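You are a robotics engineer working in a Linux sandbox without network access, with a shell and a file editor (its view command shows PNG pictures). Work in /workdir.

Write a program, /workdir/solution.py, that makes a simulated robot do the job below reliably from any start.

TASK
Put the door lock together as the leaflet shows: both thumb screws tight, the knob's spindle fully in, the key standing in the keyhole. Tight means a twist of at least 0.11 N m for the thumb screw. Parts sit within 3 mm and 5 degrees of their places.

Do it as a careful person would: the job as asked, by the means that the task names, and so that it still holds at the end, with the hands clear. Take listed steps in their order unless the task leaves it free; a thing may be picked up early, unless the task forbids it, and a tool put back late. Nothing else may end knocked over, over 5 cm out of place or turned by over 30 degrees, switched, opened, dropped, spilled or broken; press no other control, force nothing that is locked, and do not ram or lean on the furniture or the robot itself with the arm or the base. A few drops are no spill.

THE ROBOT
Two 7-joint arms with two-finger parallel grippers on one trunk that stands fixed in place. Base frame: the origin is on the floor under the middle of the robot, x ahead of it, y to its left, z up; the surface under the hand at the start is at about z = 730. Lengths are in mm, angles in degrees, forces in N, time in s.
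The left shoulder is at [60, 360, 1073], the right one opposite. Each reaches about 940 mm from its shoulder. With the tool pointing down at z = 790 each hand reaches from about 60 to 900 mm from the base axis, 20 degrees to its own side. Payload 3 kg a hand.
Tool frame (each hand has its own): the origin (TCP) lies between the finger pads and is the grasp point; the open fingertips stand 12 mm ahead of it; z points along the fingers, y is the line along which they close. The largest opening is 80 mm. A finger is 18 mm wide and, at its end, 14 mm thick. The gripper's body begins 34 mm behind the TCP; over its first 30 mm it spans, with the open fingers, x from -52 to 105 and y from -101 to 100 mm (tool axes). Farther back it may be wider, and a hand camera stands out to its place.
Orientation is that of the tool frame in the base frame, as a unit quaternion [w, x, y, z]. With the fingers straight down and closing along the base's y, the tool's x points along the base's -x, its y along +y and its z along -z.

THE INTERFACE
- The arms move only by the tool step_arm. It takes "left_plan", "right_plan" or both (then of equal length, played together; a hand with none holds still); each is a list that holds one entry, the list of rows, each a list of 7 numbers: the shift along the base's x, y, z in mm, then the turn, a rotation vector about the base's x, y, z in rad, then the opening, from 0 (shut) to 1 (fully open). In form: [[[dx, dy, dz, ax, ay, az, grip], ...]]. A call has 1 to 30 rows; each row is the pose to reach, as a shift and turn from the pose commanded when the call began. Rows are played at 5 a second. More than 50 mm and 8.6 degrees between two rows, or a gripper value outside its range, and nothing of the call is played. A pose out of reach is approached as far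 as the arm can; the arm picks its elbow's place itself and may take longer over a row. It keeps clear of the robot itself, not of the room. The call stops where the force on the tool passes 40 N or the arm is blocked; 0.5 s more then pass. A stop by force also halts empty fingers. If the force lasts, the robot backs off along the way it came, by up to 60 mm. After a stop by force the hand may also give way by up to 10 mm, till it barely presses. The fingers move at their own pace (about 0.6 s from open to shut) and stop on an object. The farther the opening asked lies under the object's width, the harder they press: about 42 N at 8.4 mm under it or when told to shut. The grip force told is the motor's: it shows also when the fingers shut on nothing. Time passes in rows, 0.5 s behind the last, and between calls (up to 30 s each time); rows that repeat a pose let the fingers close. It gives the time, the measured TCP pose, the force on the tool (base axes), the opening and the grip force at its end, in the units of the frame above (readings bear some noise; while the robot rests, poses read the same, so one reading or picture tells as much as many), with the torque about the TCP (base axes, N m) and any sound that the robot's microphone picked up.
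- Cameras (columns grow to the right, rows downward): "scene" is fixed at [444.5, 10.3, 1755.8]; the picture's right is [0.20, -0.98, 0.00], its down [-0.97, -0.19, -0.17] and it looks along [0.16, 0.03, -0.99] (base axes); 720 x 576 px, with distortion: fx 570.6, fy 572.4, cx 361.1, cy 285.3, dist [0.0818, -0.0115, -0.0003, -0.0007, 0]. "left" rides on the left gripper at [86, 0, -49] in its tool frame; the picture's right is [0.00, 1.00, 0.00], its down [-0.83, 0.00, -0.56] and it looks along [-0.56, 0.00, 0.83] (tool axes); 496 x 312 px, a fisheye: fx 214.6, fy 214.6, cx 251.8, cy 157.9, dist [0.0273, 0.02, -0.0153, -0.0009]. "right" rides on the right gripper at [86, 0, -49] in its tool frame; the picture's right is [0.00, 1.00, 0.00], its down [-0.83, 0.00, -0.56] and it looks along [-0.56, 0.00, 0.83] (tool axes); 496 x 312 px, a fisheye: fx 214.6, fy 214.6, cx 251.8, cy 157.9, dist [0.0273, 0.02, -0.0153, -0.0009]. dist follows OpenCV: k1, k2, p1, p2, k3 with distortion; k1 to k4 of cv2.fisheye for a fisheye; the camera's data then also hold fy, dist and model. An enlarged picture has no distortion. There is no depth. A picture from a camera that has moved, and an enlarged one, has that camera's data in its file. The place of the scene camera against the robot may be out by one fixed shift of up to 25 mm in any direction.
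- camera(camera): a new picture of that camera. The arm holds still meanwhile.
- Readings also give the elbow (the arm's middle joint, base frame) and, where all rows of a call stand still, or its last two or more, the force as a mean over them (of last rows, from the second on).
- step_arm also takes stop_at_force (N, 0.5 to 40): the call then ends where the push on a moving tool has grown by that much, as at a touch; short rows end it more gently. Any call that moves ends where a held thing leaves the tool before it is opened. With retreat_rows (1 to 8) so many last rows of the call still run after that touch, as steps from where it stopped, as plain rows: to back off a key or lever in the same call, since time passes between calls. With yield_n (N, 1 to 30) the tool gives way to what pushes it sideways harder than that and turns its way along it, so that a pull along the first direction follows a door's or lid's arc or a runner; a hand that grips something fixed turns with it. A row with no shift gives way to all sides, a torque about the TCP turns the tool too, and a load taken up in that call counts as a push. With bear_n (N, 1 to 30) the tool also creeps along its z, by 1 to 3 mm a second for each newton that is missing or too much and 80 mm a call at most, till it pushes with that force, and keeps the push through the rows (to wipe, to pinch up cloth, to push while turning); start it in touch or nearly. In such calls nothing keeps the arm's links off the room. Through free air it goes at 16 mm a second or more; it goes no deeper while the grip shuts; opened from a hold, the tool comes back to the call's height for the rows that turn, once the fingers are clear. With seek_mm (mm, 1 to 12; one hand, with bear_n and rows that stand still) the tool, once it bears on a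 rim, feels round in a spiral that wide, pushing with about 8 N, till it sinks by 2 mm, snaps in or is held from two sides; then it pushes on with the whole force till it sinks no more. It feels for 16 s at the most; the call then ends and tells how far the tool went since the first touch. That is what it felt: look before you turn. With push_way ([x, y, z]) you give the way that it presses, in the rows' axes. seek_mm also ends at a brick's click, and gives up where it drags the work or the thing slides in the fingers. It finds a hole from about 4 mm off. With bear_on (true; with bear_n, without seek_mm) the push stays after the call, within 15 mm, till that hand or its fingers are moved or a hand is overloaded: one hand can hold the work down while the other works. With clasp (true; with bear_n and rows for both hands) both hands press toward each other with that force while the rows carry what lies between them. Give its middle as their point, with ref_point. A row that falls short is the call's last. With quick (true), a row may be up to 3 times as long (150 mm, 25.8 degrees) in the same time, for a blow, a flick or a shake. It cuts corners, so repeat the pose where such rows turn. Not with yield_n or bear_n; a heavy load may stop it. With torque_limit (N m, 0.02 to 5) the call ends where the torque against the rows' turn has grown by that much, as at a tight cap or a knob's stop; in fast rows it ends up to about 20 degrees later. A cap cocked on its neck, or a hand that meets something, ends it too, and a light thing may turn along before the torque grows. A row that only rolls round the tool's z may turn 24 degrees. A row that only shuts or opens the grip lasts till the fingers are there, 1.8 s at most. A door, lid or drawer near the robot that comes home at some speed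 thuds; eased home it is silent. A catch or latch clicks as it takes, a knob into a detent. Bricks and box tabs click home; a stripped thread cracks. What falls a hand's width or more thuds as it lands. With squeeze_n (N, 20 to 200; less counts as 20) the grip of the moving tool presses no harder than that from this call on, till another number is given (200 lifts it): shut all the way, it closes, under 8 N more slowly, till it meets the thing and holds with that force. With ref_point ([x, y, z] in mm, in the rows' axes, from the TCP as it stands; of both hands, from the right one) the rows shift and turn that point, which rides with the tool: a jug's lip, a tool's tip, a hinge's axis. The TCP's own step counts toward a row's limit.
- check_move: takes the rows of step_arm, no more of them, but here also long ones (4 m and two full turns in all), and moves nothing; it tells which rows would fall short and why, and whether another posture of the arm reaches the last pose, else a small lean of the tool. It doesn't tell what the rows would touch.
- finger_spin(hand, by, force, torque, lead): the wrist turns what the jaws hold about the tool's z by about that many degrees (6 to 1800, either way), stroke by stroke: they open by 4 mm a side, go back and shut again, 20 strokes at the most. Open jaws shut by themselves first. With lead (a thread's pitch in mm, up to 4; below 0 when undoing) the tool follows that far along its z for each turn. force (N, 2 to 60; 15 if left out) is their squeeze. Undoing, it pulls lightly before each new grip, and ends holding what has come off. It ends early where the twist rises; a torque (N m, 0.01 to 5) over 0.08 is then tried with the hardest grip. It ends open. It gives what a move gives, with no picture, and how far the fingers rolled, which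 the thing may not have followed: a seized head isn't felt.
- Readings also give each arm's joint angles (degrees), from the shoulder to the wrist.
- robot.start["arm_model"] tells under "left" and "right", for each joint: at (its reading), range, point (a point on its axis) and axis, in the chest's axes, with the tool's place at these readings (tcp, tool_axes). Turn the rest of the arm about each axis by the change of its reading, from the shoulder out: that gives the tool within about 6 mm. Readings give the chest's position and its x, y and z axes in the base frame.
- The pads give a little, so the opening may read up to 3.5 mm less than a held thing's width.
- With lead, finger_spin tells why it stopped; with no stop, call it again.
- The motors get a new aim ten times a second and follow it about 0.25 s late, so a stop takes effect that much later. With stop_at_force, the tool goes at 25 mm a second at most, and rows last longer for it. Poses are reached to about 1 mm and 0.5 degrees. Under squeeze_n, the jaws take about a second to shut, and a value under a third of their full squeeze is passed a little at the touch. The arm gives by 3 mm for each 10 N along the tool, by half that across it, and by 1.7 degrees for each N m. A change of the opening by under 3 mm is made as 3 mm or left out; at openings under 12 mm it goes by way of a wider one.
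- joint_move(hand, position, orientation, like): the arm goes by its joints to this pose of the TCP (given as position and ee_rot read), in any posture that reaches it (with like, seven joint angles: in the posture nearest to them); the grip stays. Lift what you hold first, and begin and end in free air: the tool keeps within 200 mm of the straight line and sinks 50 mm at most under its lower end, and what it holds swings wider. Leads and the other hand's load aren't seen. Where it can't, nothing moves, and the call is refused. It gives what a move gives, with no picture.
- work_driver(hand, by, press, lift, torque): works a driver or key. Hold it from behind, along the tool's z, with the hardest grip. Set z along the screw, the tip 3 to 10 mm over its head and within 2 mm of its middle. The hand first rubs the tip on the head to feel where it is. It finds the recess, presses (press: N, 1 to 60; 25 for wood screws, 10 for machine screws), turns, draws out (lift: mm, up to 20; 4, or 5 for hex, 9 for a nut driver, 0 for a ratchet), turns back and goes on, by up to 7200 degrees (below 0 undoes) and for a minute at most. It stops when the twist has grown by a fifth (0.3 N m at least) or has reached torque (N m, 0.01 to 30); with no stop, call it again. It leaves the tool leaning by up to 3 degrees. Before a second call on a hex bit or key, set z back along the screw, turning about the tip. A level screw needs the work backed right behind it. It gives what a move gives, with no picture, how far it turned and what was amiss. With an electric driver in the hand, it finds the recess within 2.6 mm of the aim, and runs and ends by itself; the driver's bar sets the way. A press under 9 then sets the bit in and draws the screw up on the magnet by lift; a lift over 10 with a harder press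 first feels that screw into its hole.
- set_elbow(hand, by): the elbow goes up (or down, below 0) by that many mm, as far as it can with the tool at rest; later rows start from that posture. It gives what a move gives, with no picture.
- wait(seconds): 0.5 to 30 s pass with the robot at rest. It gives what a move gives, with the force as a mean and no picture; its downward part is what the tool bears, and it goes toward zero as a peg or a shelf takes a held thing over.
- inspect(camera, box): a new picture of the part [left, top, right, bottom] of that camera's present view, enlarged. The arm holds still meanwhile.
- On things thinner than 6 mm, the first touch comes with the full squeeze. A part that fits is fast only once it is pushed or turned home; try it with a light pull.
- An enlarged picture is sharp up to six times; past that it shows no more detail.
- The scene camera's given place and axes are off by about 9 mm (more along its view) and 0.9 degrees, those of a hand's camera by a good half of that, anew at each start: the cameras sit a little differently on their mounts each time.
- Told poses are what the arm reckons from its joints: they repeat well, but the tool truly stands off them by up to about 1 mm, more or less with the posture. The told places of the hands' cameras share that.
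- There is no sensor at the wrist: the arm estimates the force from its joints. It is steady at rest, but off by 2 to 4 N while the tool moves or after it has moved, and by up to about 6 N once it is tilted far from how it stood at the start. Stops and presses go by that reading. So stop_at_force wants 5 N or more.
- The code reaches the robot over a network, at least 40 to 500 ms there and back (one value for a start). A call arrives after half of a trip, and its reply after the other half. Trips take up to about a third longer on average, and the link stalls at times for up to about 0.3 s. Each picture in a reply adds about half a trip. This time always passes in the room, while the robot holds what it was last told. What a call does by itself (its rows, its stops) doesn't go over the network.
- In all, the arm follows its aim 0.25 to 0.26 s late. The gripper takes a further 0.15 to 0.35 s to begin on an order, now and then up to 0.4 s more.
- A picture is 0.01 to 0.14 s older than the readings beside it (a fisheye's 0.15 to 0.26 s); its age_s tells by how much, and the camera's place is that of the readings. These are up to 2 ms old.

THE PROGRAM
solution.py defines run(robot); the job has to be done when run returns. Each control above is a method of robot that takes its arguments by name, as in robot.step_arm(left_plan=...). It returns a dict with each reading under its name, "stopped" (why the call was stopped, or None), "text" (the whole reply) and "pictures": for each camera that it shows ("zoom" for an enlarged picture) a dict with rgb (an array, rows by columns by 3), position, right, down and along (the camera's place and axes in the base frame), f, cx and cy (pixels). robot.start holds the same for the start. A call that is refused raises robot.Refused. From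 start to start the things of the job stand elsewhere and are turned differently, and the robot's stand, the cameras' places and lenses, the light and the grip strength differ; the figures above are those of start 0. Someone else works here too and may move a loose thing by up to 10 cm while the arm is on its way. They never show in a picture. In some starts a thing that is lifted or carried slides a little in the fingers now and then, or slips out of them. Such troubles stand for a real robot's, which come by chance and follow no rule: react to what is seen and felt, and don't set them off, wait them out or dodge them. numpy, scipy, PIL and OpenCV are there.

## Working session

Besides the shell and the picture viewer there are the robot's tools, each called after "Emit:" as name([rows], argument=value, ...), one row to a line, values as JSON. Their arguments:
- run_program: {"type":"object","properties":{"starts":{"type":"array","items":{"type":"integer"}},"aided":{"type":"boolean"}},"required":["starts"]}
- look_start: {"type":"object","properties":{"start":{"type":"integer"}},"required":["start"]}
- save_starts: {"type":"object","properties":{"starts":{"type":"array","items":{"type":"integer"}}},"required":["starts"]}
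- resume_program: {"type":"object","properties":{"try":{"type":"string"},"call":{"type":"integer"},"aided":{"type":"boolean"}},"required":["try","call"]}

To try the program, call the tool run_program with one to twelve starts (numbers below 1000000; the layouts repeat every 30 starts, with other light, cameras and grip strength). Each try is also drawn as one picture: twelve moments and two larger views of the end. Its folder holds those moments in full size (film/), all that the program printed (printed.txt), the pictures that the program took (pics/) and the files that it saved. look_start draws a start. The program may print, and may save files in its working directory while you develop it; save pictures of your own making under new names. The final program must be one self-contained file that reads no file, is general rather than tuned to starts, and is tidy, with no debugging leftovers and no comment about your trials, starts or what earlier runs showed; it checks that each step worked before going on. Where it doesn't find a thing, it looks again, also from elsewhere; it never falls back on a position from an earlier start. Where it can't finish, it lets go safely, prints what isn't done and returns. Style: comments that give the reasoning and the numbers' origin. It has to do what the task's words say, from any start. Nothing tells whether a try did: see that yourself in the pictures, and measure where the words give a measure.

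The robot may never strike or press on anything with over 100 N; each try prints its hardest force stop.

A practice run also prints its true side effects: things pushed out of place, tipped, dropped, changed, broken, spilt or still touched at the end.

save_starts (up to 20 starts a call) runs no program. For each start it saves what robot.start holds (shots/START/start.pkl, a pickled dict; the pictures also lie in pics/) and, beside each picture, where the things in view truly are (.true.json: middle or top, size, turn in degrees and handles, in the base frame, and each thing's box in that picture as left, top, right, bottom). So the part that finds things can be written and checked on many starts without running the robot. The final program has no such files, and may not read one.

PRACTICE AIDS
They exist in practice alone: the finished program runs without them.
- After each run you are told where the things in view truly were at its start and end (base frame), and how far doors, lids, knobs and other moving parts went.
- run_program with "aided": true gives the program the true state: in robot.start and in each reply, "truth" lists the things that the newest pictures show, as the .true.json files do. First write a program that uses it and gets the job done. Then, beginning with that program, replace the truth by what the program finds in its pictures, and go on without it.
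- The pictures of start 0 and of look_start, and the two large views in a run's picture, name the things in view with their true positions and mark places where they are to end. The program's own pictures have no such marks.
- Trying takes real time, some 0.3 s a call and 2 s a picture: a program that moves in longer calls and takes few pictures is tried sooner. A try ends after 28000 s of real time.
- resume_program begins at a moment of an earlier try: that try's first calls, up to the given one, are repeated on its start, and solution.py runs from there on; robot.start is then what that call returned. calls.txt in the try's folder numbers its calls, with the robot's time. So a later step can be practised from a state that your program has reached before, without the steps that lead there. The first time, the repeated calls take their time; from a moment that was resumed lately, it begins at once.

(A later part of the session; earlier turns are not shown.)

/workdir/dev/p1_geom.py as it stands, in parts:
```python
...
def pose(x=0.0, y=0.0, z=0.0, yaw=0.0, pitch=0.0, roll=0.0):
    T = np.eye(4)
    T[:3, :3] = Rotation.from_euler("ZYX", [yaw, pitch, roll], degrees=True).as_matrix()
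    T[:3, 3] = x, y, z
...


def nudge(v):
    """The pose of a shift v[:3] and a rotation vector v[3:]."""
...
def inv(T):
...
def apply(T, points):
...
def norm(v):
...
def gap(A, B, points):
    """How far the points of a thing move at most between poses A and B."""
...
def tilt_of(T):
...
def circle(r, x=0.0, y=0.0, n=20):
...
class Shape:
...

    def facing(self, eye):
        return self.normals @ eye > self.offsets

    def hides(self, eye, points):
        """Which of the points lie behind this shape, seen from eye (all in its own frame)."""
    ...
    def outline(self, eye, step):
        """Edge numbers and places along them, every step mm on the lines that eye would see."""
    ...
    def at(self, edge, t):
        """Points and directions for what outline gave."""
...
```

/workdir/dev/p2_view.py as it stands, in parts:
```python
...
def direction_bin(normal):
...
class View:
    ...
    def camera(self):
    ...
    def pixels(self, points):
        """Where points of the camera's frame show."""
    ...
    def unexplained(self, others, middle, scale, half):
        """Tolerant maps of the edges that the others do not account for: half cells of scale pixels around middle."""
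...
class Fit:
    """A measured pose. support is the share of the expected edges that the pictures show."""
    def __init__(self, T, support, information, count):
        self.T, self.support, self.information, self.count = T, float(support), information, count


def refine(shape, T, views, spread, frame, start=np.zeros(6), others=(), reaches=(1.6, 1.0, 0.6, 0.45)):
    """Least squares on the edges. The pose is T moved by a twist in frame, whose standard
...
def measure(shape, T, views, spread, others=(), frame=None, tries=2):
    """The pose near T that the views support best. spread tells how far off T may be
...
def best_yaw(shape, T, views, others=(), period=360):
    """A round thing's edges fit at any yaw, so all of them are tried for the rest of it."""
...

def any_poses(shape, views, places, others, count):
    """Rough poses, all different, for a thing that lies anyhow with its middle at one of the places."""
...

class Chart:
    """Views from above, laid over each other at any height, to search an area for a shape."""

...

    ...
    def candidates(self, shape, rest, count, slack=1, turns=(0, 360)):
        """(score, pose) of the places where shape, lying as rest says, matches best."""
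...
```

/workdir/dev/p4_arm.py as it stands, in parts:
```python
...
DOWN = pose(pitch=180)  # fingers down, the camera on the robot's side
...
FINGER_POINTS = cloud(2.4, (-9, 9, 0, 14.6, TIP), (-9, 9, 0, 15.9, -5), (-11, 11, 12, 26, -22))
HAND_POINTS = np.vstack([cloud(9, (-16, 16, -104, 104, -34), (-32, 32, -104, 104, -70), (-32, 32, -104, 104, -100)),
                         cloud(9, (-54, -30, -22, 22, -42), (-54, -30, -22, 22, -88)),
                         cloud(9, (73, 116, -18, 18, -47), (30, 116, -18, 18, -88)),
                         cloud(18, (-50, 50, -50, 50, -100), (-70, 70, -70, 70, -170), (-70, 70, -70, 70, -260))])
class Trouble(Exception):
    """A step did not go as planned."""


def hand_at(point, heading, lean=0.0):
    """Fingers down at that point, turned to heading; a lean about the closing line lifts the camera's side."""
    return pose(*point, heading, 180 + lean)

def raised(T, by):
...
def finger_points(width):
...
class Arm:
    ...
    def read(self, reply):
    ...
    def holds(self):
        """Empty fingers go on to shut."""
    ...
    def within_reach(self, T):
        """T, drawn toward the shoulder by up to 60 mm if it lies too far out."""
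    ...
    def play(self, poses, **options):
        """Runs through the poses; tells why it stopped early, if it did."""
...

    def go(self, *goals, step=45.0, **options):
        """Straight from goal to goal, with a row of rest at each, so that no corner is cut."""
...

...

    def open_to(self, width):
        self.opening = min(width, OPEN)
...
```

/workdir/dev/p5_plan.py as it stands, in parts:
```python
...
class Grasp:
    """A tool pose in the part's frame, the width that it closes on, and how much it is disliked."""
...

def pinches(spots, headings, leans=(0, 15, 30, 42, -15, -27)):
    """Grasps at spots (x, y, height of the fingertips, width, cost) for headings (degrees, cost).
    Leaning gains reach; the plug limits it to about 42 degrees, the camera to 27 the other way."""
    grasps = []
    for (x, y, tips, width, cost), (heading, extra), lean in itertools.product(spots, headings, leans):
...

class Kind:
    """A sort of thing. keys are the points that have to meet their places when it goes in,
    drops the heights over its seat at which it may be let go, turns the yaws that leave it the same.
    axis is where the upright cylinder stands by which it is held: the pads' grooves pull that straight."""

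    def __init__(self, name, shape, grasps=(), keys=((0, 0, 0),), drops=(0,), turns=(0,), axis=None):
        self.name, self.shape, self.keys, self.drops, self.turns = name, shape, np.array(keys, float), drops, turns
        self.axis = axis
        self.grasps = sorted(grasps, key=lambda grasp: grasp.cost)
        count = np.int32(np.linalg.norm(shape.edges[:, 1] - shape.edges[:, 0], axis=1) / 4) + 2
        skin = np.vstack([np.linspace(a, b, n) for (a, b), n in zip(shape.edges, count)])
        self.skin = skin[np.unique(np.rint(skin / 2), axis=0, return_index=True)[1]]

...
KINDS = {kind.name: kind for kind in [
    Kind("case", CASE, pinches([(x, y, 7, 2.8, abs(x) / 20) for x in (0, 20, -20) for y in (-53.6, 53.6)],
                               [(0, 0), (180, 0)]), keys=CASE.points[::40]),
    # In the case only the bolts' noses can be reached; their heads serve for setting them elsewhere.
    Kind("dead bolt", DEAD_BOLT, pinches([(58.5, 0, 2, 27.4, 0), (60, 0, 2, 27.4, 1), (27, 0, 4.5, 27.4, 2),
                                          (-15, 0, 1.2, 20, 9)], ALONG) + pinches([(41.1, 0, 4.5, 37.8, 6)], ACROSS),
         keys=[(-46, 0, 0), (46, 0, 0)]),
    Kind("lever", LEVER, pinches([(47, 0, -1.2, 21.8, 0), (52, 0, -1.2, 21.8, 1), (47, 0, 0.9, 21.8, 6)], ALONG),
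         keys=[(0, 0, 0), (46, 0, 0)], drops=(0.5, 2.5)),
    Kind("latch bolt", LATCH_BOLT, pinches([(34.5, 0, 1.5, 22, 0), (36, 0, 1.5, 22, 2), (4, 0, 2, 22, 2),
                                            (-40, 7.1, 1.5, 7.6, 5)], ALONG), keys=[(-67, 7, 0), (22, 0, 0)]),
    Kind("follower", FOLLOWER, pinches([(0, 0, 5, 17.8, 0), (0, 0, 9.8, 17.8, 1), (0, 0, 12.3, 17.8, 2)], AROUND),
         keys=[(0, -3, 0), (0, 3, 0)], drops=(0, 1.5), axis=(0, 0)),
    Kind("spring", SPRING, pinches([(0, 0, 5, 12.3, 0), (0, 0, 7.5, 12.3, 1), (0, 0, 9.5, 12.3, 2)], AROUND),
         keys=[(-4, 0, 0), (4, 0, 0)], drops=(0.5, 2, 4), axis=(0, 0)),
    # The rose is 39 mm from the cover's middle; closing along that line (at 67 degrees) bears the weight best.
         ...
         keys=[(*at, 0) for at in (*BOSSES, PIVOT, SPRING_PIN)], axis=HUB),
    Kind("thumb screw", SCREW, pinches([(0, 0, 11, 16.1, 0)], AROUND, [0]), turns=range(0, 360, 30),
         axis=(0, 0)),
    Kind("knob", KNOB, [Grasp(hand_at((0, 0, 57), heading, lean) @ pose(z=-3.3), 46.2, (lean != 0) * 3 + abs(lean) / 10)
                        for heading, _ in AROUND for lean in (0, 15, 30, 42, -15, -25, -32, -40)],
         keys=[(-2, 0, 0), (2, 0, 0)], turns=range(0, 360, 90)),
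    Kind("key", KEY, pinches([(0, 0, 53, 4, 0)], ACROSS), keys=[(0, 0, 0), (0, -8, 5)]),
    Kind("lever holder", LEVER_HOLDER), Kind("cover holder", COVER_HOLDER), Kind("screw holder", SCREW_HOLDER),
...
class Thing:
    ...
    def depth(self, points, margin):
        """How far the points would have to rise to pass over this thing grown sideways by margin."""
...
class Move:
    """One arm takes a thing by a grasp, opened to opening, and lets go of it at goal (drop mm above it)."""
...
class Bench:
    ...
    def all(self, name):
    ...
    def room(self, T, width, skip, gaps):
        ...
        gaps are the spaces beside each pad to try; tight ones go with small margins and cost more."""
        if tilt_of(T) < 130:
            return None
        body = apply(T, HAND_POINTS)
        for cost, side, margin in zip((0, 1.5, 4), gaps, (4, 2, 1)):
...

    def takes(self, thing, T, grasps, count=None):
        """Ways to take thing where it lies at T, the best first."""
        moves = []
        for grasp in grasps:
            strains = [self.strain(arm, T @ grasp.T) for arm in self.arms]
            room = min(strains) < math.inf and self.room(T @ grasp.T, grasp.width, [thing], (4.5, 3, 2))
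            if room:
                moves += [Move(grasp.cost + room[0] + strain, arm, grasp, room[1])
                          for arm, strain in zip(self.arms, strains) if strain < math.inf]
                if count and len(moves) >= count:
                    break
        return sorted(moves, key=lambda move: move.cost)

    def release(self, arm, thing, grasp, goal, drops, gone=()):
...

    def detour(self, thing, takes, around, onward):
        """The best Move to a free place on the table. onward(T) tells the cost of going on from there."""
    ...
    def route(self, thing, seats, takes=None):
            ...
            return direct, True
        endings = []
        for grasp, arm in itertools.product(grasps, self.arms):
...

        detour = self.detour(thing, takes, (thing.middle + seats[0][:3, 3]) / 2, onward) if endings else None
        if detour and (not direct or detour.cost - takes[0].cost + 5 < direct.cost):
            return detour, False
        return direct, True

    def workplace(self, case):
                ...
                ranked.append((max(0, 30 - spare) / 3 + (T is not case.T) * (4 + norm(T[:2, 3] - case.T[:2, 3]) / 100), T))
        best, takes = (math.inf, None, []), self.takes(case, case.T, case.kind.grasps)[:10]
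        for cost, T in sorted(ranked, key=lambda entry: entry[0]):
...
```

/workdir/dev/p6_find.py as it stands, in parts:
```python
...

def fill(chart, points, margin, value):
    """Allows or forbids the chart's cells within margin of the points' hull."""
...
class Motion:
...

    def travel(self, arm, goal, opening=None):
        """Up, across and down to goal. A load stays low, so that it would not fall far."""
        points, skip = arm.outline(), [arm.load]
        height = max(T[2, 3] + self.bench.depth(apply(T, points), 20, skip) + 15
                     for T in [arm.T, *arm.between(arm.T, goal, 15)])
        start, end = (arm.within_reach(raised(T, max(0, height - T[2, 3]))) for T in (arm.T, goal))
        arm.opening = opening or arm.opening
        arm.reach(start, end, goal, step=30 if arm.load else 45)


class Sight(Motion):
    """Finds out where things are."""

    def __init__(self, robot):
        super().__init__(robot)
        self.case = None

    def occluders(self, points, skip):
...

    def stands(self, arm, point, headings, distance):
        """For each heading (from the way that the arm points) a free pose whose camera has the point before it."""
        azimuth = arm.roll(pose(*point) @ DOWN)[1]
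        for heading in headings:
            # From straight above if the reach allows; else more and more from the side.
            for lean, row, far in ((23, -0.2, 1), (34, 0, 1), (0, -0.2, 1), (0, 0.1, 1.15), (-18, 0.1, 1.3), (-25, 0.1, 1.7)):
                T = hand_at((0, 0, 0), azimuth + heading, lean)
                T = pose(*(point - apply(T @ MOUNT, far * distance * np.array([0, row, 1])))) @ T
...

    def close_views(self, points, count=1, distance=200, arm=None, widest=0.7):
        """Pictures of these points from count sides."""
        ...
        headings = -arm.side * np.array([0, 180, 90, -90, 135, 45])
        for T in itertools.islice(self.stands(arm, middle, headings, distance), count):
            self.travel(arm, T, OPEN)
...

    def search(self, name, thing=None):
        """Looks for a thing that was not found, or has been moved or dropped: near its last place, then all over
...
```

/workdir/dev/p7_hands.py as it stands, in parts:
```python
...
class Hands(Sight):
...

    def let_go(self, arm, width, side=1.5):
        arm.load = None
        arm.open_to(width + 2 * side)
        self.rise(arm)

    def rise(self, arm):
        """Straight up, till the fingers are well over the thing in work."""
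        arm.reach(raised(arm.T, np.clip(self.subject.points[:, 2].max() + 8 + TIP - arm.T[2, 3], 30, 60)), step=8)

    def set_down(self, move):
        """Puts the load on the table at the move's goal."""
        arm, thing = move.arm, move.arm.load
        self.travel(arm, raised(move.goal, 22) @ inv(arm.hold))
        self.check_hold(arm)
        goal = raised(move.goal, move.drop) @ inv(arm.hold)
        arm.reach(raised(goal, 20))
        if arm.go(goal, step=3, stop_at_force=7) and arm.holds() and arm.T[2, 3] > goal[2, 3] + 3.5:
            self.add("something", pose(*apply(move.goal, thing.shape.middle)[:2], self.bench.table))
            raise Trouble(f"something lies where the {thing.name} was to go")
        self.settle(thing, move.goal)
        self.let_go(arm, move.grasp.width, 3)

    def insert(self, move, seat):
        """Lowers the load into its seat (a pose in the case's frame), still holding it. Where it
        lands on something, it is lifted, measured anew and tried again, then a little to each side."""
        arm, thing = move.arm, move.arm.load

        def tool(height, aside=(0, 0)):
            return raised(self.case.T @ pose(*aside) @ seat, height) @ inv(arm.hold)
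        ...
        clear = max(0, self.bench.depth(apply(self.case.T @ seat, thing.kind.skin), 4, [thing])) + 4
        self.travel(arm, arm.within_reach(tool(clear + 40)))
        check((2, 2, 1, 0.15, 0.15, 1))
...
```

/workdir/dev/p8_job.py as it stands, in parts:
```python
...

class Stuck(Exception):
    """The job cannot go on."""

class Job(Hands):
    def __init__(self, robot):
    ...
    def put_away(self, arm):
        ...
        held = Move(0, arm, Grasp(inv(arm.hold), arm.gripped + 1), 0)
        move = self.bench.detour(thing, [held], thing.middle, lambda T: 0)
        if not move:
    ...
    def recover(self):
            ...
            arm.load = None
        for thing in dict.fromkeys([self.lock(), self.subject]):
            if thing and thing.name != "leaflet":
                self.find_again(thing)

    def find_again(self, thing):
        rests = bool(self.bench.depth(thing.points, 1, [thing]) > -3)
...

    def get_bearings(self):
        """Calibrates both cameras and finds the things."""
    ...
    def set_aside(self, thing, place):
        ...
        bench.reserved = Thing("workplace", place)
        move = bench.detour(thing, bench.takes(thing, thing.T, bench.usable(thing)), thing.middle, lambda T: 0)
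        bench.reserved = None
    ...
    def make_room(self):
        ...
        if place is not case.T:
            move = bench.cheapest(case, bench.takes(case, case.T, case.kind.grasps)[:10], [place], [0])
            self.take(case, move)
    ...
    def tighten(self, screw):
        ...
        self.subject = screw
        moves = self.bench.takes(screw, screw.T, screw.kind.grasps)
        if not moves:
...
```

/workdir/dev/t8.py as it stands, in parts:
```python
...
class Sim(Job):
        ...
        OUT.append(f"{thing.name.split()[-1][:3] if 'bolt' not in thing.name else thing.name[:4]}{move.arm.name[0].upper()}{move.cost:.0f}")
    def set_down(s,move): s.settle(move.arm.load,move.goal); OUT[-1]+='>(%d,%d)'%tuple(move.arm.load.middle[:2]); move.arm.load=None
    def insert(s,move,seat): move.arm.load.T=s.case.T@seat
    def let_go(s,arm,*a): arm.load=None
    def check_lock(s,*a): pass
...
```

View /workdir/out/m.png

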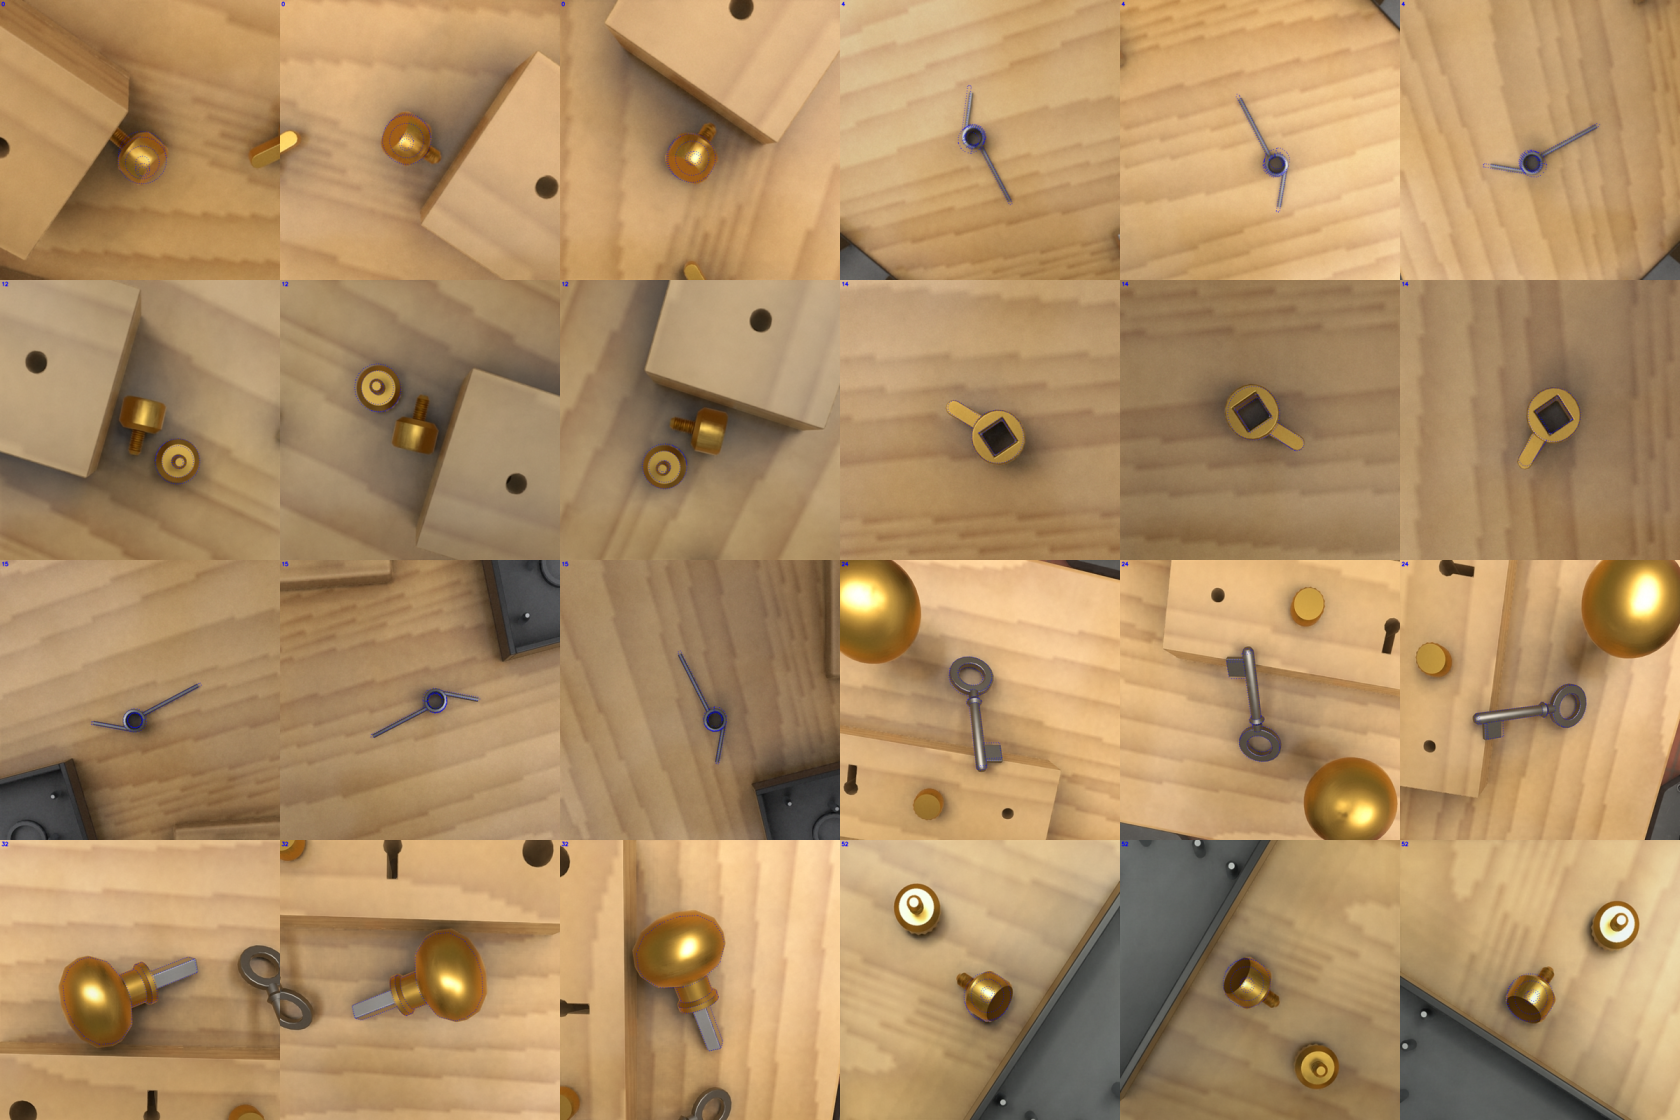

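```bash
cd /workdir && cp -r dev dev_bak5 && python3 - <<'E'
import re
def sub(f,old,new,cnt=1):
    s=open(f).read(); assert s.count(old)>=1,(f,old); open(f,'w').write(s.replace(old,new,cnt))
def between(f,a,b,new):
    s=open(f).read(); i=s.index(a); j=s.index(b,i) if b else len(s); open(f,'w').write(s[:i]+new+s[j:])
# ---------------- p1
sub('dev/p1_geom.py','''    def facing(self, eye):''','''    def resting(self, up):
        """The pose in which this shape stands on z = 0 with that direction of its own pointing up."""
        T = nudge(np.r_[0, 0, 0, Rotation.align_vectors([[0, 0, 1]], [up])[0].as_rotvec(degrees=True)])
        return pose(z=-apply(T, self.points)[:, 2].min()) @ T

    def facing(self, eye):''')
# ---------------- p2
between('dev/p2_view.py','def any_poses(','class Chart:','''def any_poses(shape, views, near, floor, others, count):
    """Rough poses, all different, for a thing that lies anyhow over the floor, its middle within 24 mm of near."""
    cell = max(1.4, shape.radius / 20)
    places = np.mgrid[-24:24:cell, -24:24:cell, 1:56:1.3 * cell].reshape(3, -1).T + [*near[:2], floor]
    centre = places.mean(0)
    # So many random turns that the next one moves the thing's rim by about two cells.
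    turns = Rotation.random(200 * math.ceil((shape.radius / cell) ** 3 / 40 + 20), random_state=1)
    matrices = np.float32(turns.as_matrix())
    # What shows of the shape from 300 sides: 48 points with their edges' directions, and the length of it all.
    sides, patterns, lengths = matrices[:300, 2], [], []
    for eye in shape.middle + 200 * sides:
        points, directions = shape.at(*shape.outline(eye, cell / 2))
        shown = np.c_[points - shape.middle, directions][~shape.hides(eye, points)]
        patterns.append(shown[np.linspace(0, len(shown) - 1, 48).astype(int)].reshape(96, 3))
        lengths.append(len(shown))
    patterns, weights, tables = np.float32(patterns), np.sqrt(np.float32(lengths)), []
    for view in views:
        back = inv(view.camera)
        middle = apply(back, centre)
        scale = cell * view.f / middle[2]  # pixels to a cell
        shifts = np.rint((view.pixels(apply(back, places)) - view.pixels(middle)) / scale).astype(int)
        span, rim = np.abs(shifts).max(), int(1.5 * shape.radius / cell)
        maps = view.unexplained(others, view.pixels(middle), scale, span + rim)
        tables.append((view, back, middle, scale, rim, sliding_window_view(maps, (2 * span + 1,) * 2, (1, 2)), shifts + span))
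    best, where = [], []
    for chunk in matrices.reshape(-1, 200, 3, 3):
        score = 0
        for view, back, middle, scale, rim, windows, shifts in tables:
            side = (((view.camera[:3, 3] - centre) @ chunk) @ sides.T).argmax(1)
            seen = patterns[side] @ (back[:3, :3] @ chunk).transpose(0, 2, 1)
            uv = view.pixels(middle + seen[:, ::2])
            bins = direction_bin((view.pixels(middle + seen[:, ::2] + 0.1 * seen[:, 1::2]) - uv) @ [[0, 1], [-1, 0]])
            u, v = np.clip(np.rint((uv - view.pixels(middle)) / scale) + rim, 0, 2 * rim).astype(int).transpose(2, 0, 1)
            # Bare wood scores about 20 of 100 a point, and a long outline that fits says more than a short one.
            hits = (windows[bins, v, u].sum(1, np.int16) - 20 * 48) * weights[side, None, None]
            score = score + hits.transpose(1, 2, 0).copy()[shifts[:, 1], shifts[:, 0]]
        best += list(score.max(0))
        where += list(places[score.argmax(0)])
    best, where, found = np.array(best), np.array(where), []
    for _ in range(count):
        k = best.argmax()
        alike = (matrices[:, :, 2] @ matrices[k, :, 2] > 0.96) & (np.linalg.norm(where - where[k], axis=1) < 8)
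        best[alike] = -np.inf
        found.append(nudge(np.r_[where[k], turns[k].as_rotvec(degrees=True)]) @ pose(*-shape.middle))
    return found


''')
sub('dev/p2_view.py','''        self.T, self.support, self.information, self.count = T, float(support), information, count
''','''        self.T, self.support, self.information, self.count = T, float(support), information, count
        # For comparing unlike poses: a quarter of any outline finds some edge by chance.
        self.evidence = (self.support - 0.25) * math.sqrt(count)
''')
# ---------------- p4
between('dev/p4_arm.py','    def go(self, *goals','    def open_to','''    def line(self, *goals, step=45.0):
        """Poses straight from goal to goal, with a row of rest at each, so that no corner is cut."""
        poses, start = [], self.T
        for goal in goals:
            if gap(start, goal, FINGER_POINTS[::50]) > 0.3:
                poses += self.between(start, goal, step) + [goal]
                start = goal
        return poses

    def go(self, *goals, step=45.0, **options):
        return self.play(self.line(*goals, step=step), **options)

    def follow(self, poses):
        """As play, where nothing should be in the way."""
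        stopped = self.play(poses)
        if stopped or (poses and gap(self.T, poses[-1], FINGER_POINTS) > 4):
            raise Trouble(f"the {self.name} hand did not get where it was sent ({stopped})")

    def reach(self, *goals, step=45.0):
        self.follow(self.line(*goals, step=step))

''')
# ---------------- p5
between('dev/p5_plan.py','class Kind:','        self.grasps = sorted','''class Kind:
    """A sort of thing. keys are the points that have to meet their places when it goes in,
    drops the heights over its seat at which it may be let go, turns the yaws that leave it the same.
    axis is where the upright cylinder stands by which it is held: the pads' grooves pull that straight.
    spans are the stretches that can lie between the pads when it has fallen over: (from, to, width,
    the axis along which they close, or None for any way across). lies tells, for a thing that cannot
    stand on the table, which of its directions may point up there."""

    def __init__(self, name, shape, grasps=(), keys=((0, 0, 0),), drops=(0,), turns=(0,), axis=None, spans=(), lies=None):
        self.name, self.shape, self.keys, self.drops, self.turns = name, shape, np.array(keys, float), drops, turns
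        self.axis, self.spans, self.lies = axis, spans, lies
''')
sub('dev/p5_plan.py','''def pinches(spots, headings, leans=(0, 15, 30, 42, -15, -27)):
    """Grasps at spots (x, y, height of the fingertips, width, cost) for headings (degrees, cost).
    Leaning gains reach; the plug limits it to about 42 degrees, the camera to 27 the other way."""
''','''# Leaning gains reach. Over a table, the plug limits it to about 42 degrees, the camera to 27 the other way.
LEANS = 0, 15, 30, 42, -15, -27


def pinches(spots, headings, leans=LEANS):
    """Grasps at spots (x, y, height of the fingertips, width, cost) for headings (degrees, cost)."""
''')
sub('dev/p5_plan.py',"keys=[(-46, 0, 0), (46, 0, 0)]),","keys=[(-46, 0, 0), (46, 0, 0)],\n         spans=[((23, 0, 7.4), (59, 0, 7.4), 27.4, 1), ((24, 0, 7.4), (58, 0, 7.4), 14.8, 2)]),")
sub('dev/p5_plan.py',"keys=[(0, 0, 0), (46, 0, 0)], drops=(0.5, 2.5)),","keys=[(0, 0, 0), (46, 0, 0)], drops=(0.5, 2.5), spans=[((37, 0, 1.4), (59, 0, 1.4), 21.8, 1)]),")
sub('dev/p5_plan.py',"keys=[(-67, 7, 0), (22, 0, 0)]),","keys=[(-67, 7, 0), (22, 0, 0)],\n         spans=[((1, 0, 6), (30, 0, 6), 22, 1), ((1, 0, 7.2), (24, 0, 7.2), 14.4, 2),\n                ((-40, 7.1, 4.3), (-5, 7.1, 4.3), 7.6, 1), ((-40, 7.1, 4.3), (-5, 7.1, 4.3), 8.6, 2)]),")
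sub('dev/p5_plan.py',"drops=(0, 1.5), axis=(0, 0)),","drops=(0, 1.5), axis=(0, 0), spans=[((0, 0, 0.5), (0, 0, 16.2), 17.8, None)]),")
sub('dev/p5_plan.py',"drops=(0.5, 2, 4), axis=(0, 0)),","drops=(0.5, 2, 4), axis=(0, 0), spans=[((0, 0, 2), (0, 0, 14), 12.3, None)]),")
sub('dev/p5_plan.py','''turns=range(0, 360, 30),
         axis=(0, 0)),''','''drops=(0, 1.5, 3), turns=range(0, 360, 30),
         axis=(0, 0), spans=[((0, 0, 11), (0, 0, 18.5), 16.1, None)], lies=np.c_[circle(0.87), np.full(20, 0.5)]),''')
sub('dev/p5_plan.py',"turns=range(0, 360, 90)),","turns=range(0, 360, 90), spans=[((0, 0, 53), (0, 0, 60), 46.2, None)]),")
sub('dev/p5_plan.py',"keys=[(0, 0, 0), (0, -8, 5)]),","keys=[(0, 0, 0), (0, -8, 5)], drops=(0, 2, 4),\n         spans=[((0, 0, 20), (0, 0, 40), 6, None)], lies=[(1, 0, 0), (-1, 0, 0)]),")
sub('dev/p5_plan.py','''        if tilt_of(T) < 130:
            return None
        body''','''        if tilt_of(T) < 94:
            return None
        body''')
sub('dev/p5_plan.py','''    def takes(self, thing, T, grasps, count=None):
        """Ways to take thing where it lies at T, the best first."""
        moves = []
        for grasp in grasps:
            strains = [self.strain(arm, T @ grasp.T) for arm in self.arms]
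            room = min(strains) < math.inf and self.room(T @ grasp.T, grasp.width, [thing], (4.5, 3, 2))
            if room:
                moves += [Move(grasp.cost + room[0] + strain, arm, grasp, room[1])
                          for arm, strain in zip(self.arms, strains) if strain < math.inf]
                if count and len(moves) >= count:
                    break
        return sorted(moves, key=lambda move: move.cost)
''','''    def improvised(self, thing):
        """Grasps for a thing that lies anyhow: from above around one of its spans, as deep as the fingers get."""
        grasps, axes = [], thing.T[:3, :3]
        for a, b, width, across in thing.kind.spans:
            span, length = apply(thing.T, np.linspace(a, b, 20)), norm(np.subtract(b, a))
            level = np.cross(axes[:, 2], [0, 0, 1])
            lines = ([axes[:, across]] if across else [level / norm(level)] if norm(level) > 0.3
                     else circle(1, n=12)[:6] @ axes[:, :2].T)
            lines = [sign * line for line in lines for sign in (1, -1) if abs(line[2]) < 0.4]
            for (x, y, z), lean, shift in itertools.product(lines, LEANS, range(-12, 13, 4)):
                T = (pose(*span.mean(0), math.degrees(math.atan2(-x, y)), 0, math.degrees(math.asin(z)))
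                     @ pose(shift, pitch=180 + lean) @ pose(z=-3))
                fingers, body = apply(T, np.r_[finger_points(width + 2.6), finger_points(width + 4)]), apply(T, HAND_POINTS)
                T = raised(T, max(0, thing.depth(np.r_[fingers, body], 0) + 0.3,
                                  self.depth(fingers, 1, [thing]) + 0.8, self.depth(body, 5, [thing]) + 2.1))
                local = apply(inv(T), span)
                held = length * np.mean((np.abs(local[:, 0]) < 8) & (np.abs(local[:, 2] - 3.2) < 8.2))
                if held > 3.5:
                    grasps.append(Grasp(inv(thing.T) @ T, width, 4 + abs(lean) / 20 + 8 * max(0, 1 - held / min(length, 12))))
        return grasps

    def takes(self, thing):
        """Ways to take a thing where it lies, the best first."""
        moves = []
        for grasps in (self.usable, self.improvised):
            for grasp in grasps(thing):
                strains = [self.strain(arm, thing.T @ grasp.T) for arm in self.arms]
                room = min(strains) < math.inf and self.room(thing.T @ grasp.T, grasp.width, [thing], (4.5, 3, 2))
                if room:
                    moves += [Move(grasp.cost + room[0] + strain, arm, grasp, room[1])
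                              for arm, strain in zip(self.arms, strains) if strain < math.inf]
            if moves and tilt_of(thing.T) < 8:
                break
        return sorted(moves, key=lambda move: move.cost)
''')
between('dev/p5_plan.py','    def detour(','        endings = []','''    def detour(self, thing, takes, around, onward=lambda T: 0, rest=np.eye(4)):
        """The best Move to a free place on the table. onward(T) tells the cost of going on from there."""
        best, found = None, 0
        for T in itertools.islice(self.free_places(thing, rest, around), 400):
            later = onward(T) + norm(T[:2, 3] - around[:2]) / 100
            if later < (best.cost if best else math.inf):
                move = self.cheapest(thing, takes[:16], [T], (0.5, 2.5))
                if move and (not best or move.cost + later < best.cost):
                    best, move.cost = move, move.cost + later
            found += best is not None
            if found > 40:
                break
        return best

    def clearing(self, thing):
        """A spot near by that has free table all around it and lies well within an arm's reach."""
        spots = np.mgrid[500:900:20, -500:500:20].reshape(2, -1).T
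        free = cdist(spots, np.vstack([other.points[::3, :2] for other in self.things if other is not thing])).min(1)
        free = np.minimum(free, [1.5 * self.inset(spot[None]) for spot in spots])
        far = cdist(spots, [arm.shoulder[:2] for arm in self.arms]).min(1)
        cost = np.maximum(130 - free, 0) + np.maximum(far - 620, 0) / 2 + np.linalg.norm(spots - thing.middle[:2], axis=1) / 15
        return spots[cost.argmin()]

    def righting(self, thing, takes, ups=None):
        """The Move that turns a thing as far toward its proper lie (one of ups pointing up) as the hand's room
        over the table allows. Let go there, it tips the rest of the way, or into a lie that is nearer to it."""
        ups = next(np.array(given) for given in (ups, thing.kind.lies, [(0, 0, 1)]) if given is not None)
        lean, roll = np.radians(np.mgrid[-60:85:3, -60:61:4].reshape(2, -1))
        skyward = np.c_[np.sin(lean) * np.cos(roll), np.sin(roll), -np.cos(lean) * np.cos(roll)]  # in the tool frame
        body, options = (HAND_POINTS @ skyward.T).min(0), []
        for take in takes:
            lowest = (apply(inv(take.grasp.T), thing.shape.points) @ skyward.T).min(0)
            fingers = (finger_points(take.grasp.width + 3)[::2] @ skyward.T).min(0)
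            own = skyward @ take.grasp.T[:3, :3].T
            miss = np.degrees(np.arccos(np.clip((own @ ups.T).max(1), -1, 1))) + 4 * skyward[:, 2]
            miss[(fingers < lowest) | (body < lowest + 3) | (skyward[:, 2] > -0.1)] = np.inf
            options.append((miss.min() + take.cost, take, own[miss.argmin()]))
        around = self.clearing(thing)
        moves = (self.detour(thing, [take], around, rest=thing.shape.resting(up))
                 for _, take, up in sorted(options, key=lambda option: option[0])[:6])
        return next((move for move in moves if move), None)

    def route(self, thing, seats):
        """(move, whether it ends at one of the seats): the way there, or else to a place for a better hold."""
        kind, takes = thing.kind, self.takes(thing)
        if kind.lies is not None:
            direct = self.cheapest(thing, takes, seats, kind.drops)
            return direct or self.righting(thing, takes), bool(direct)
        grasps = [grasp for grasp in kind.grasps if not (grasp.leans and kind.axis)]
        direct = self.cheapest(thing, [take for take in takes if not (take.grasp.leans and kind.axis)], seats, kind.drops)
        if direct and direct.cost < 9:
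            return direct, True
''')
sub('dev/p5_plan.py','''        detour = self.detour(thing, takes, (thing.middle + seats[0][:3, 3]) / 2, onward) if endings else None
        if detour and (not direct or detour.cost - takes[0].cost + 5 < direct.cost):
            return detour, False
        return direct, True
''','''        if not endings or not takes:
            return direct, True
        detour = tilt_of(thing.T) < 80 and self.detour(thing, takes, (thing.middle + seats[0][:3, 3]) / 2, onward)
        if direct and not (detour and detour.cost - takes[0].cost + 5 < direct.cost):
            return direct, True
        return detour or self.righting(thing, takes), False
''')
sub('dev/p5_plan.py',"self.takes(case, case.T, case.kind.grasps)[:10]","self.takes(case)[:10]")
# ---------------- p6
between('dev/p6_find.py',"                T = np.eye(4)\n                T[:3, :3] = Rotation.align","def fill(","                yield kind.shape.resting(-down)\n\n\n")
between('dev/p6_find.py','    def travel(','class Sight','''    def travel(self, arm, goal, opening=None):
        """Up, across and down to goal, 18 mm over what is known: that also clears any flat-lying part
        that has been moved. A load follows the ground at that height, so that it would not fall far."""
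        points, way = arm.outline(), [arm.T, *arm.between(arm.T, goal, 15)]
        heights = np.array([T[2, 3] + self.bench.depth(apply(T, points), 20, [arm.load]) + 18 for T in way])
        arm.opening = opening or arm.opening
        if not arm.load:
            start, end = (arm.within_reach(raised(T, max(0, heights.max() - T[2, 3]))) for T in (arm.T, goal))
            return arm.reach(start, end, goal)
        heights[[0, -1]] = np.maximum(heights[[0, -1]], (arm.T[2, 3], goal[2, 3]))
        steps = np.arange(len(way))
        heights = (heights - 10 * np.abs(steps[:, None] - steps)).max(1)
        way = [arm.within_reach(raised(T, height - T[2, 3])) for T, height in zip(way, heights)]
        arm.follow(arm.line(way[0], step=30) + way[1:-1:2] + [way[-1], *arm.between(way[-1], goal, 30), goal])


''')
sub('dev/p6_find.py','''    def stands(self, arm, point, headings, distance):
        """For each heading (from the way that the arm points) a free pose whose camera has the point before it."""
        azimuth = arm.roll(pose(*point) @ DOWN)[1]
        for heading in headings:
            # From straight above if the reach allows; else more and more from the side.
            for lean, row, far in ((23, -0.2, 1), (34, 0, 1), (0, -0.2, 1), (0, 0.1, 1.15), (-18, 0.1, 1.3), (-25, 0.1, 1.7)):
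''','''    def stands(self, arm, point, headings, distance, oblique):
        """For each heading (from the way that the arm points) a free pose whose camera has the point before it."""
        azimuth = arm.roll(pose(*point) @ DOWN)[1]
        # (lean, where in the picture, how far): from straight above, then more and more from the side.
        ways = [(23, -0.2, 1), (34, 0, 1), (0, -0.2, 1), (0, 0.1, 1.15), (-18, 0.1, 1.3), (-25, 0.1, 1.7)]
        for heading in headings:
            for lean, row, far in ways[2:3] * oblique + ways:
''')
sub('dev/p6_find.py',"arm=None, widest=0.7):","arm=None, widest=0.7, oblique=False):")
sub('dev/p6_find.py',"self.stands(arm, middle, headings, distance), count)","self.stands(arm, middle, headings, distance, oblique), count)")
between('dev/p6_find.py','    def search(',None,'''    def spots(self, chart, name, thing):
        """Poses at the few different places where the chart shows the thing best, in any lie and at any
        height up to the screw holder's. Places on the other parts, and far from the last one, come later."""
        kind, found, chosen = KINDS[name], [], []
        self.mask(chart, only=["leaflet"])
        rests = [pose(), *(tumbled(kind) if kind.spans else [])]
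        for rest, height in itertools.product(rests, (0, 9, 22, 36)):
            for match, T in chart.candidates(kind.shape, raised(rest, height), 4, 2):
                middle = apply(T, kind.shape.middle)
                taken = any(other.depth(middle[None] * [1, 1, 0], 5) > 0 for other in self.bench.things
                            if other is not thing and other.kind.grasps and other is not self.case and other.seat is None)
                found.append((match - 0.25 * taken - (norm(middle - thing.middle) / 1500 if thing else 0), middle, T))
        for _, middle, T in sorted(found, key=lambda entry: -entry[0]):
            if len(chosen) < 3 and all(norm((middle - other)[:2]) > 25 for other in chosen):
                chosen.append(middle)
                yield T

    def examine(self, name, T, thing):
        """The best fit of a thing that lies about at T, in whatever way, from three sides."""
        shape, bench = KINDS[name].shape, self.bench
        middle, extent = apply(T, shape.middle), shape.radius + 22
        around = np.array([(*(middle[:2] + offset), bench.table + z) for offset in circle(extent, n=8) for z in (0, 35)])
        views = self.close_views(around, 3, max(200, 2.2 * extent), oblique=True)
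        others = self.occluders(around, thing)
        twins = [other.middle for other in bench.all(name) if other is not thing]

        def merit(fit):
            points = apply(fit.T, KINDS[name].skin)
            if points[:, 2].min() < bench.table - 3 or any(norm(apply(fit.T, shape.middle) - twin) < 2 for twin in twins):
                return -1
            return fit.evidence * (1 if bench.depth(points, 3, [thing]) > -3 else 0.8)  # things do not hover

        if not views:
            return Fit(T, 0, None, 0)
        fits = [measure(shape, start, views, (2, 2, 2, 6, 6, 6), others)
                for start in [T, *(any_poses(shape, views, middle, bench.table, others, 24) if name != "case" else [])]]
        for keep, spread in ((10, (1.5, 1.5, 1.5, 5, 5, 5)), (5, (1, 1, 1, 3, 3, 3))):
            fits = [max(fit, measure(shape, fit.T, views, spread, others), key=merit) for fit in sorted(fits, key=merit)[-keep:]]
        if name in ("follower", "spring"):
            fits += [best_yaw(shape, fit.T, views, others) for fit in fits]
        best = max(fits, key=merit)
        log('examined', name, middle, '->', apply(best.T, shape.middle), 'tilt', round(tilt_of(best.T)), 's', round(best.support, 2), [round(merit(f), 1) for f in fits])
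        return best if merit(best) > 0 else Fit(T, 0, None, 0)

    def search(self, name, thing=None):
        """Looks for a thing that was not found, or has been moved or dropped: at and near its last
        place, then all over the table from other stands than at first. Gives its pose, or None."""
        def guesses(near):
            rests = near and self.bench.depth(thing.points, 1, [thing]) > -3
            if rests:
                yield thing.T
            views, area = self.overview(thing.middle) if near else (
                [view for arm in self.arms for view in self.survey(arm, 700)], AREA)
            yield from self.spots(Chart(views, self.bench.table, area), name, thing)
            if near and not rests:
                yield thing.T

        best = Fit(None, SURE + 0.08, None, 0)
        for near in (True, False) if thing else (False,):
            for T in guesses(near):
                fit = self.examine(name, T, thing)
                best = fit if fit.support > SURE + 0.08 and fit.evidence > best.evidence else best
                if best.support > 0.6:
                    break
            if best.T is not None:
                return best.T
        return None

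    def find_again(self, thing):
        T = self.confirm(thing.name, [(1, thing.T, LEVEL)], thing, 2) if thing is self.lock() else None
        T = self.search(thing.name, thing) if T is None else T
        if T is None:
            raise Stuck(f"the {thing.name} cannot be found")
        log('found again', thing.name, apply(T, thing.shape.middle), 'tilt', round(tilt_of(T)), 'moved', round(gap(T, thing.T, thing.kind.skin)))
        self.settle(thing, T)
''')
sub('dev/p4_arm.py','''    """A step did not go as planned."""
''','''    """A step did not go as planned."""


class Stuck(Exception):
    """The job cannot go on."""
''')
between('dev/p8_job.py','class Stuck','class Job','')
between('dev/p8_job.py','    def find_again','    def get_bearings','')
sub('dev/p8_job.py',"move = self.bench.detour(thing, [held], thing.middle, lambda T: 0)","move = (thing.kind.lies is None and self.bench.detour(thing, [held], thing.middle)) or self.bench.righting(thing, [held])")
sub('dev/p8_job.py',"bench.detour(thing, bench.takes(thing, thing.T, bench.usable(thing)), thing.middle, lambda T: 0)","bench.detour(thing, bench.takes(thing), thing.middle) or bench.righting(thing, bench.takes(thing))")
sub('dev/p8_job.py',"bench.takes(case, case.T, case.kind.grasps)[:10]","bench.takes(case)[:10]")
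sub('dev/p8_job.py',"moves = self.bench.takes(screw, screw.T, screw.kind.grasps)","moves = [move for move in self.bench.takes(screw) if not move.grasp.leans]")
sub('dev/p8_job.py','''        for thing in dict.fromkeys([self.lock(), self.subject]):
            if thing and thing.name != "leaflet":
''','''        for thing in dict.fromkeys([self.lock(), self.subject]):
            if thing:
''')
# ---------------- p7
between('dev/p7_hands.py','    def let_go(','    def rise(','''    def let_go(self, arm, width, side=1.5):
        arm.load = None
        arm.open_to(width + 2 * side)
        if tilt_of(arm.T) < 132:  # a hand that lies flat has the thing over its fingers
            arm.reach(arm.T @ pose(z=-28), step=6)
        self.rise(arm)

''')
between('dev/p7_hands.py','    def set_down(','    def insert(','''    def set_down(self, move):
        """Puts the load on the table at the move's goal. If it is to tip over there, sees how it has come to lie."""
        arm, thing, tips = move.arm, move.arm.load, tilt_of(move.goal) > 1
        if tips:  # here the hand's pose has to be as planned, not the thing's
            move.goal = move.goal @ move.grasp.T @ arm.hold
            move.goal = raised(move.goal, max(0, self.bench.table - apply(move.goal, thing.shape.points)[:, 2].min()))
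        self.travel(arm, raised(move.goal, 20) @ inv(arm.hold))
        self.check_hold(arm)
        goal = raised(move.goal, move.drop) @ inv(arm.hold)
        arm.reach(raised(goal, 18))
        if arm.go(goal, step=3, stop_at_force=7) and arm.holds() and arm.T[2, 3] > goal[2, 3] + 3.5:
            self.add("something", pose(*apply(move.goal, thing.shape.middle)[:2], self.bench.table))
            raise Trouble(f"something lies where the {thing.name} was to go")
        self.settle(thing, move.goal)
        self.let_go(arm, move.grasp.width, 3)
        if tips:
            self.find_again(thing)

''')
sub('dev/p7_hands.py',"tool(clear + 40)","tool(clear + 15)")
E
cat dev/t8.py; grep -n "def mask" -A8 dev/p6_find.py | head -3
```

```text
# plan simulator: found things (cached), perfect hands
exec(open('/workdir/dev/lib.py').read())
OUT=[]
def log(*a): pass
def save_state(*a): pass
class Sim(Job):
    def confirm(s,name,sightings,thing=None,sides=1): return sightings[0][1]
    def take(s,thing,move):
        move.arm.T=thing.T@move.grasp.T; move.arm.load,move.arm.hold=thing,inv(move.grasp.T); s.t=thing
        OUT.append(f"{thing.name.split()[-1][:3] if 'bolt' not in thing.name else thing.name[:4]}{move.arm.name[0].upper()}{move.cost:.0f}")
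    def set_down(s,move): s.settle(move.arm.load,move.goal); OUT[-1]+='>(%d,%d)'%tuple(move.arm.load.middle[:2]); move.arm.load=None
    def insert(s,move,seat): move.arm.load.T=s.case.T@seat
    def let_go(s,arm,*a): arm.load=None
    def check_lock(s,*a): pass
    def locate(s,*a): return True
    def tighten(s,screw):
        screw.seat=pose(*screw.seat[:2,3],HOME); screw.T=s.case.T@screw.seat; return True
Arm.look=lambda *a: []
def found(n):
    S=Sim(FakeRobot(n)); f=f'/workdir/dev/cal/found{n}.pkl'
    if not os.path.exists(f):
        V=survey(n)
        for a,v in zip(S.arms,(V[0],V[-1])): a.mounting,a.wood=v.arm.mounting,v.arm.wood
        for v in V: v.arm=S.arms[v.arm.name=='right']
        S.case=S.add('case',S.find_case(V)[0]); S.find_parts(V)
        pickle.dump((S.bench.outline,[(t.name,t.T) for t in S.bench.things]),open(f,'wb'))
    S.bench.outline,th=pickle.load(open(f,'rb')); S.bench.things=[]
    for name,T in th: S.add(name,T)
    S.case=S.bench.all('case')[0]; return S
if __name__=='__main__':
  for n in map(int,sys.argv[1:]):
    S=found(n); t0=time.time(); OUT.clear()
    try: S.persist(S.make_room); S.assemble()
    except Stuck as e: OUT.append(f'STUCK {e}')
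    print(n,' '.join(OUT),f'[{time.time()-t0:.0f}s]',flush=True)
226:    def mask(self, chart, skip=None, only=None):
227-        chart.allowed[:] = False
228-        fill(chart, self.bench.outline[:, 0], 4, True)
```

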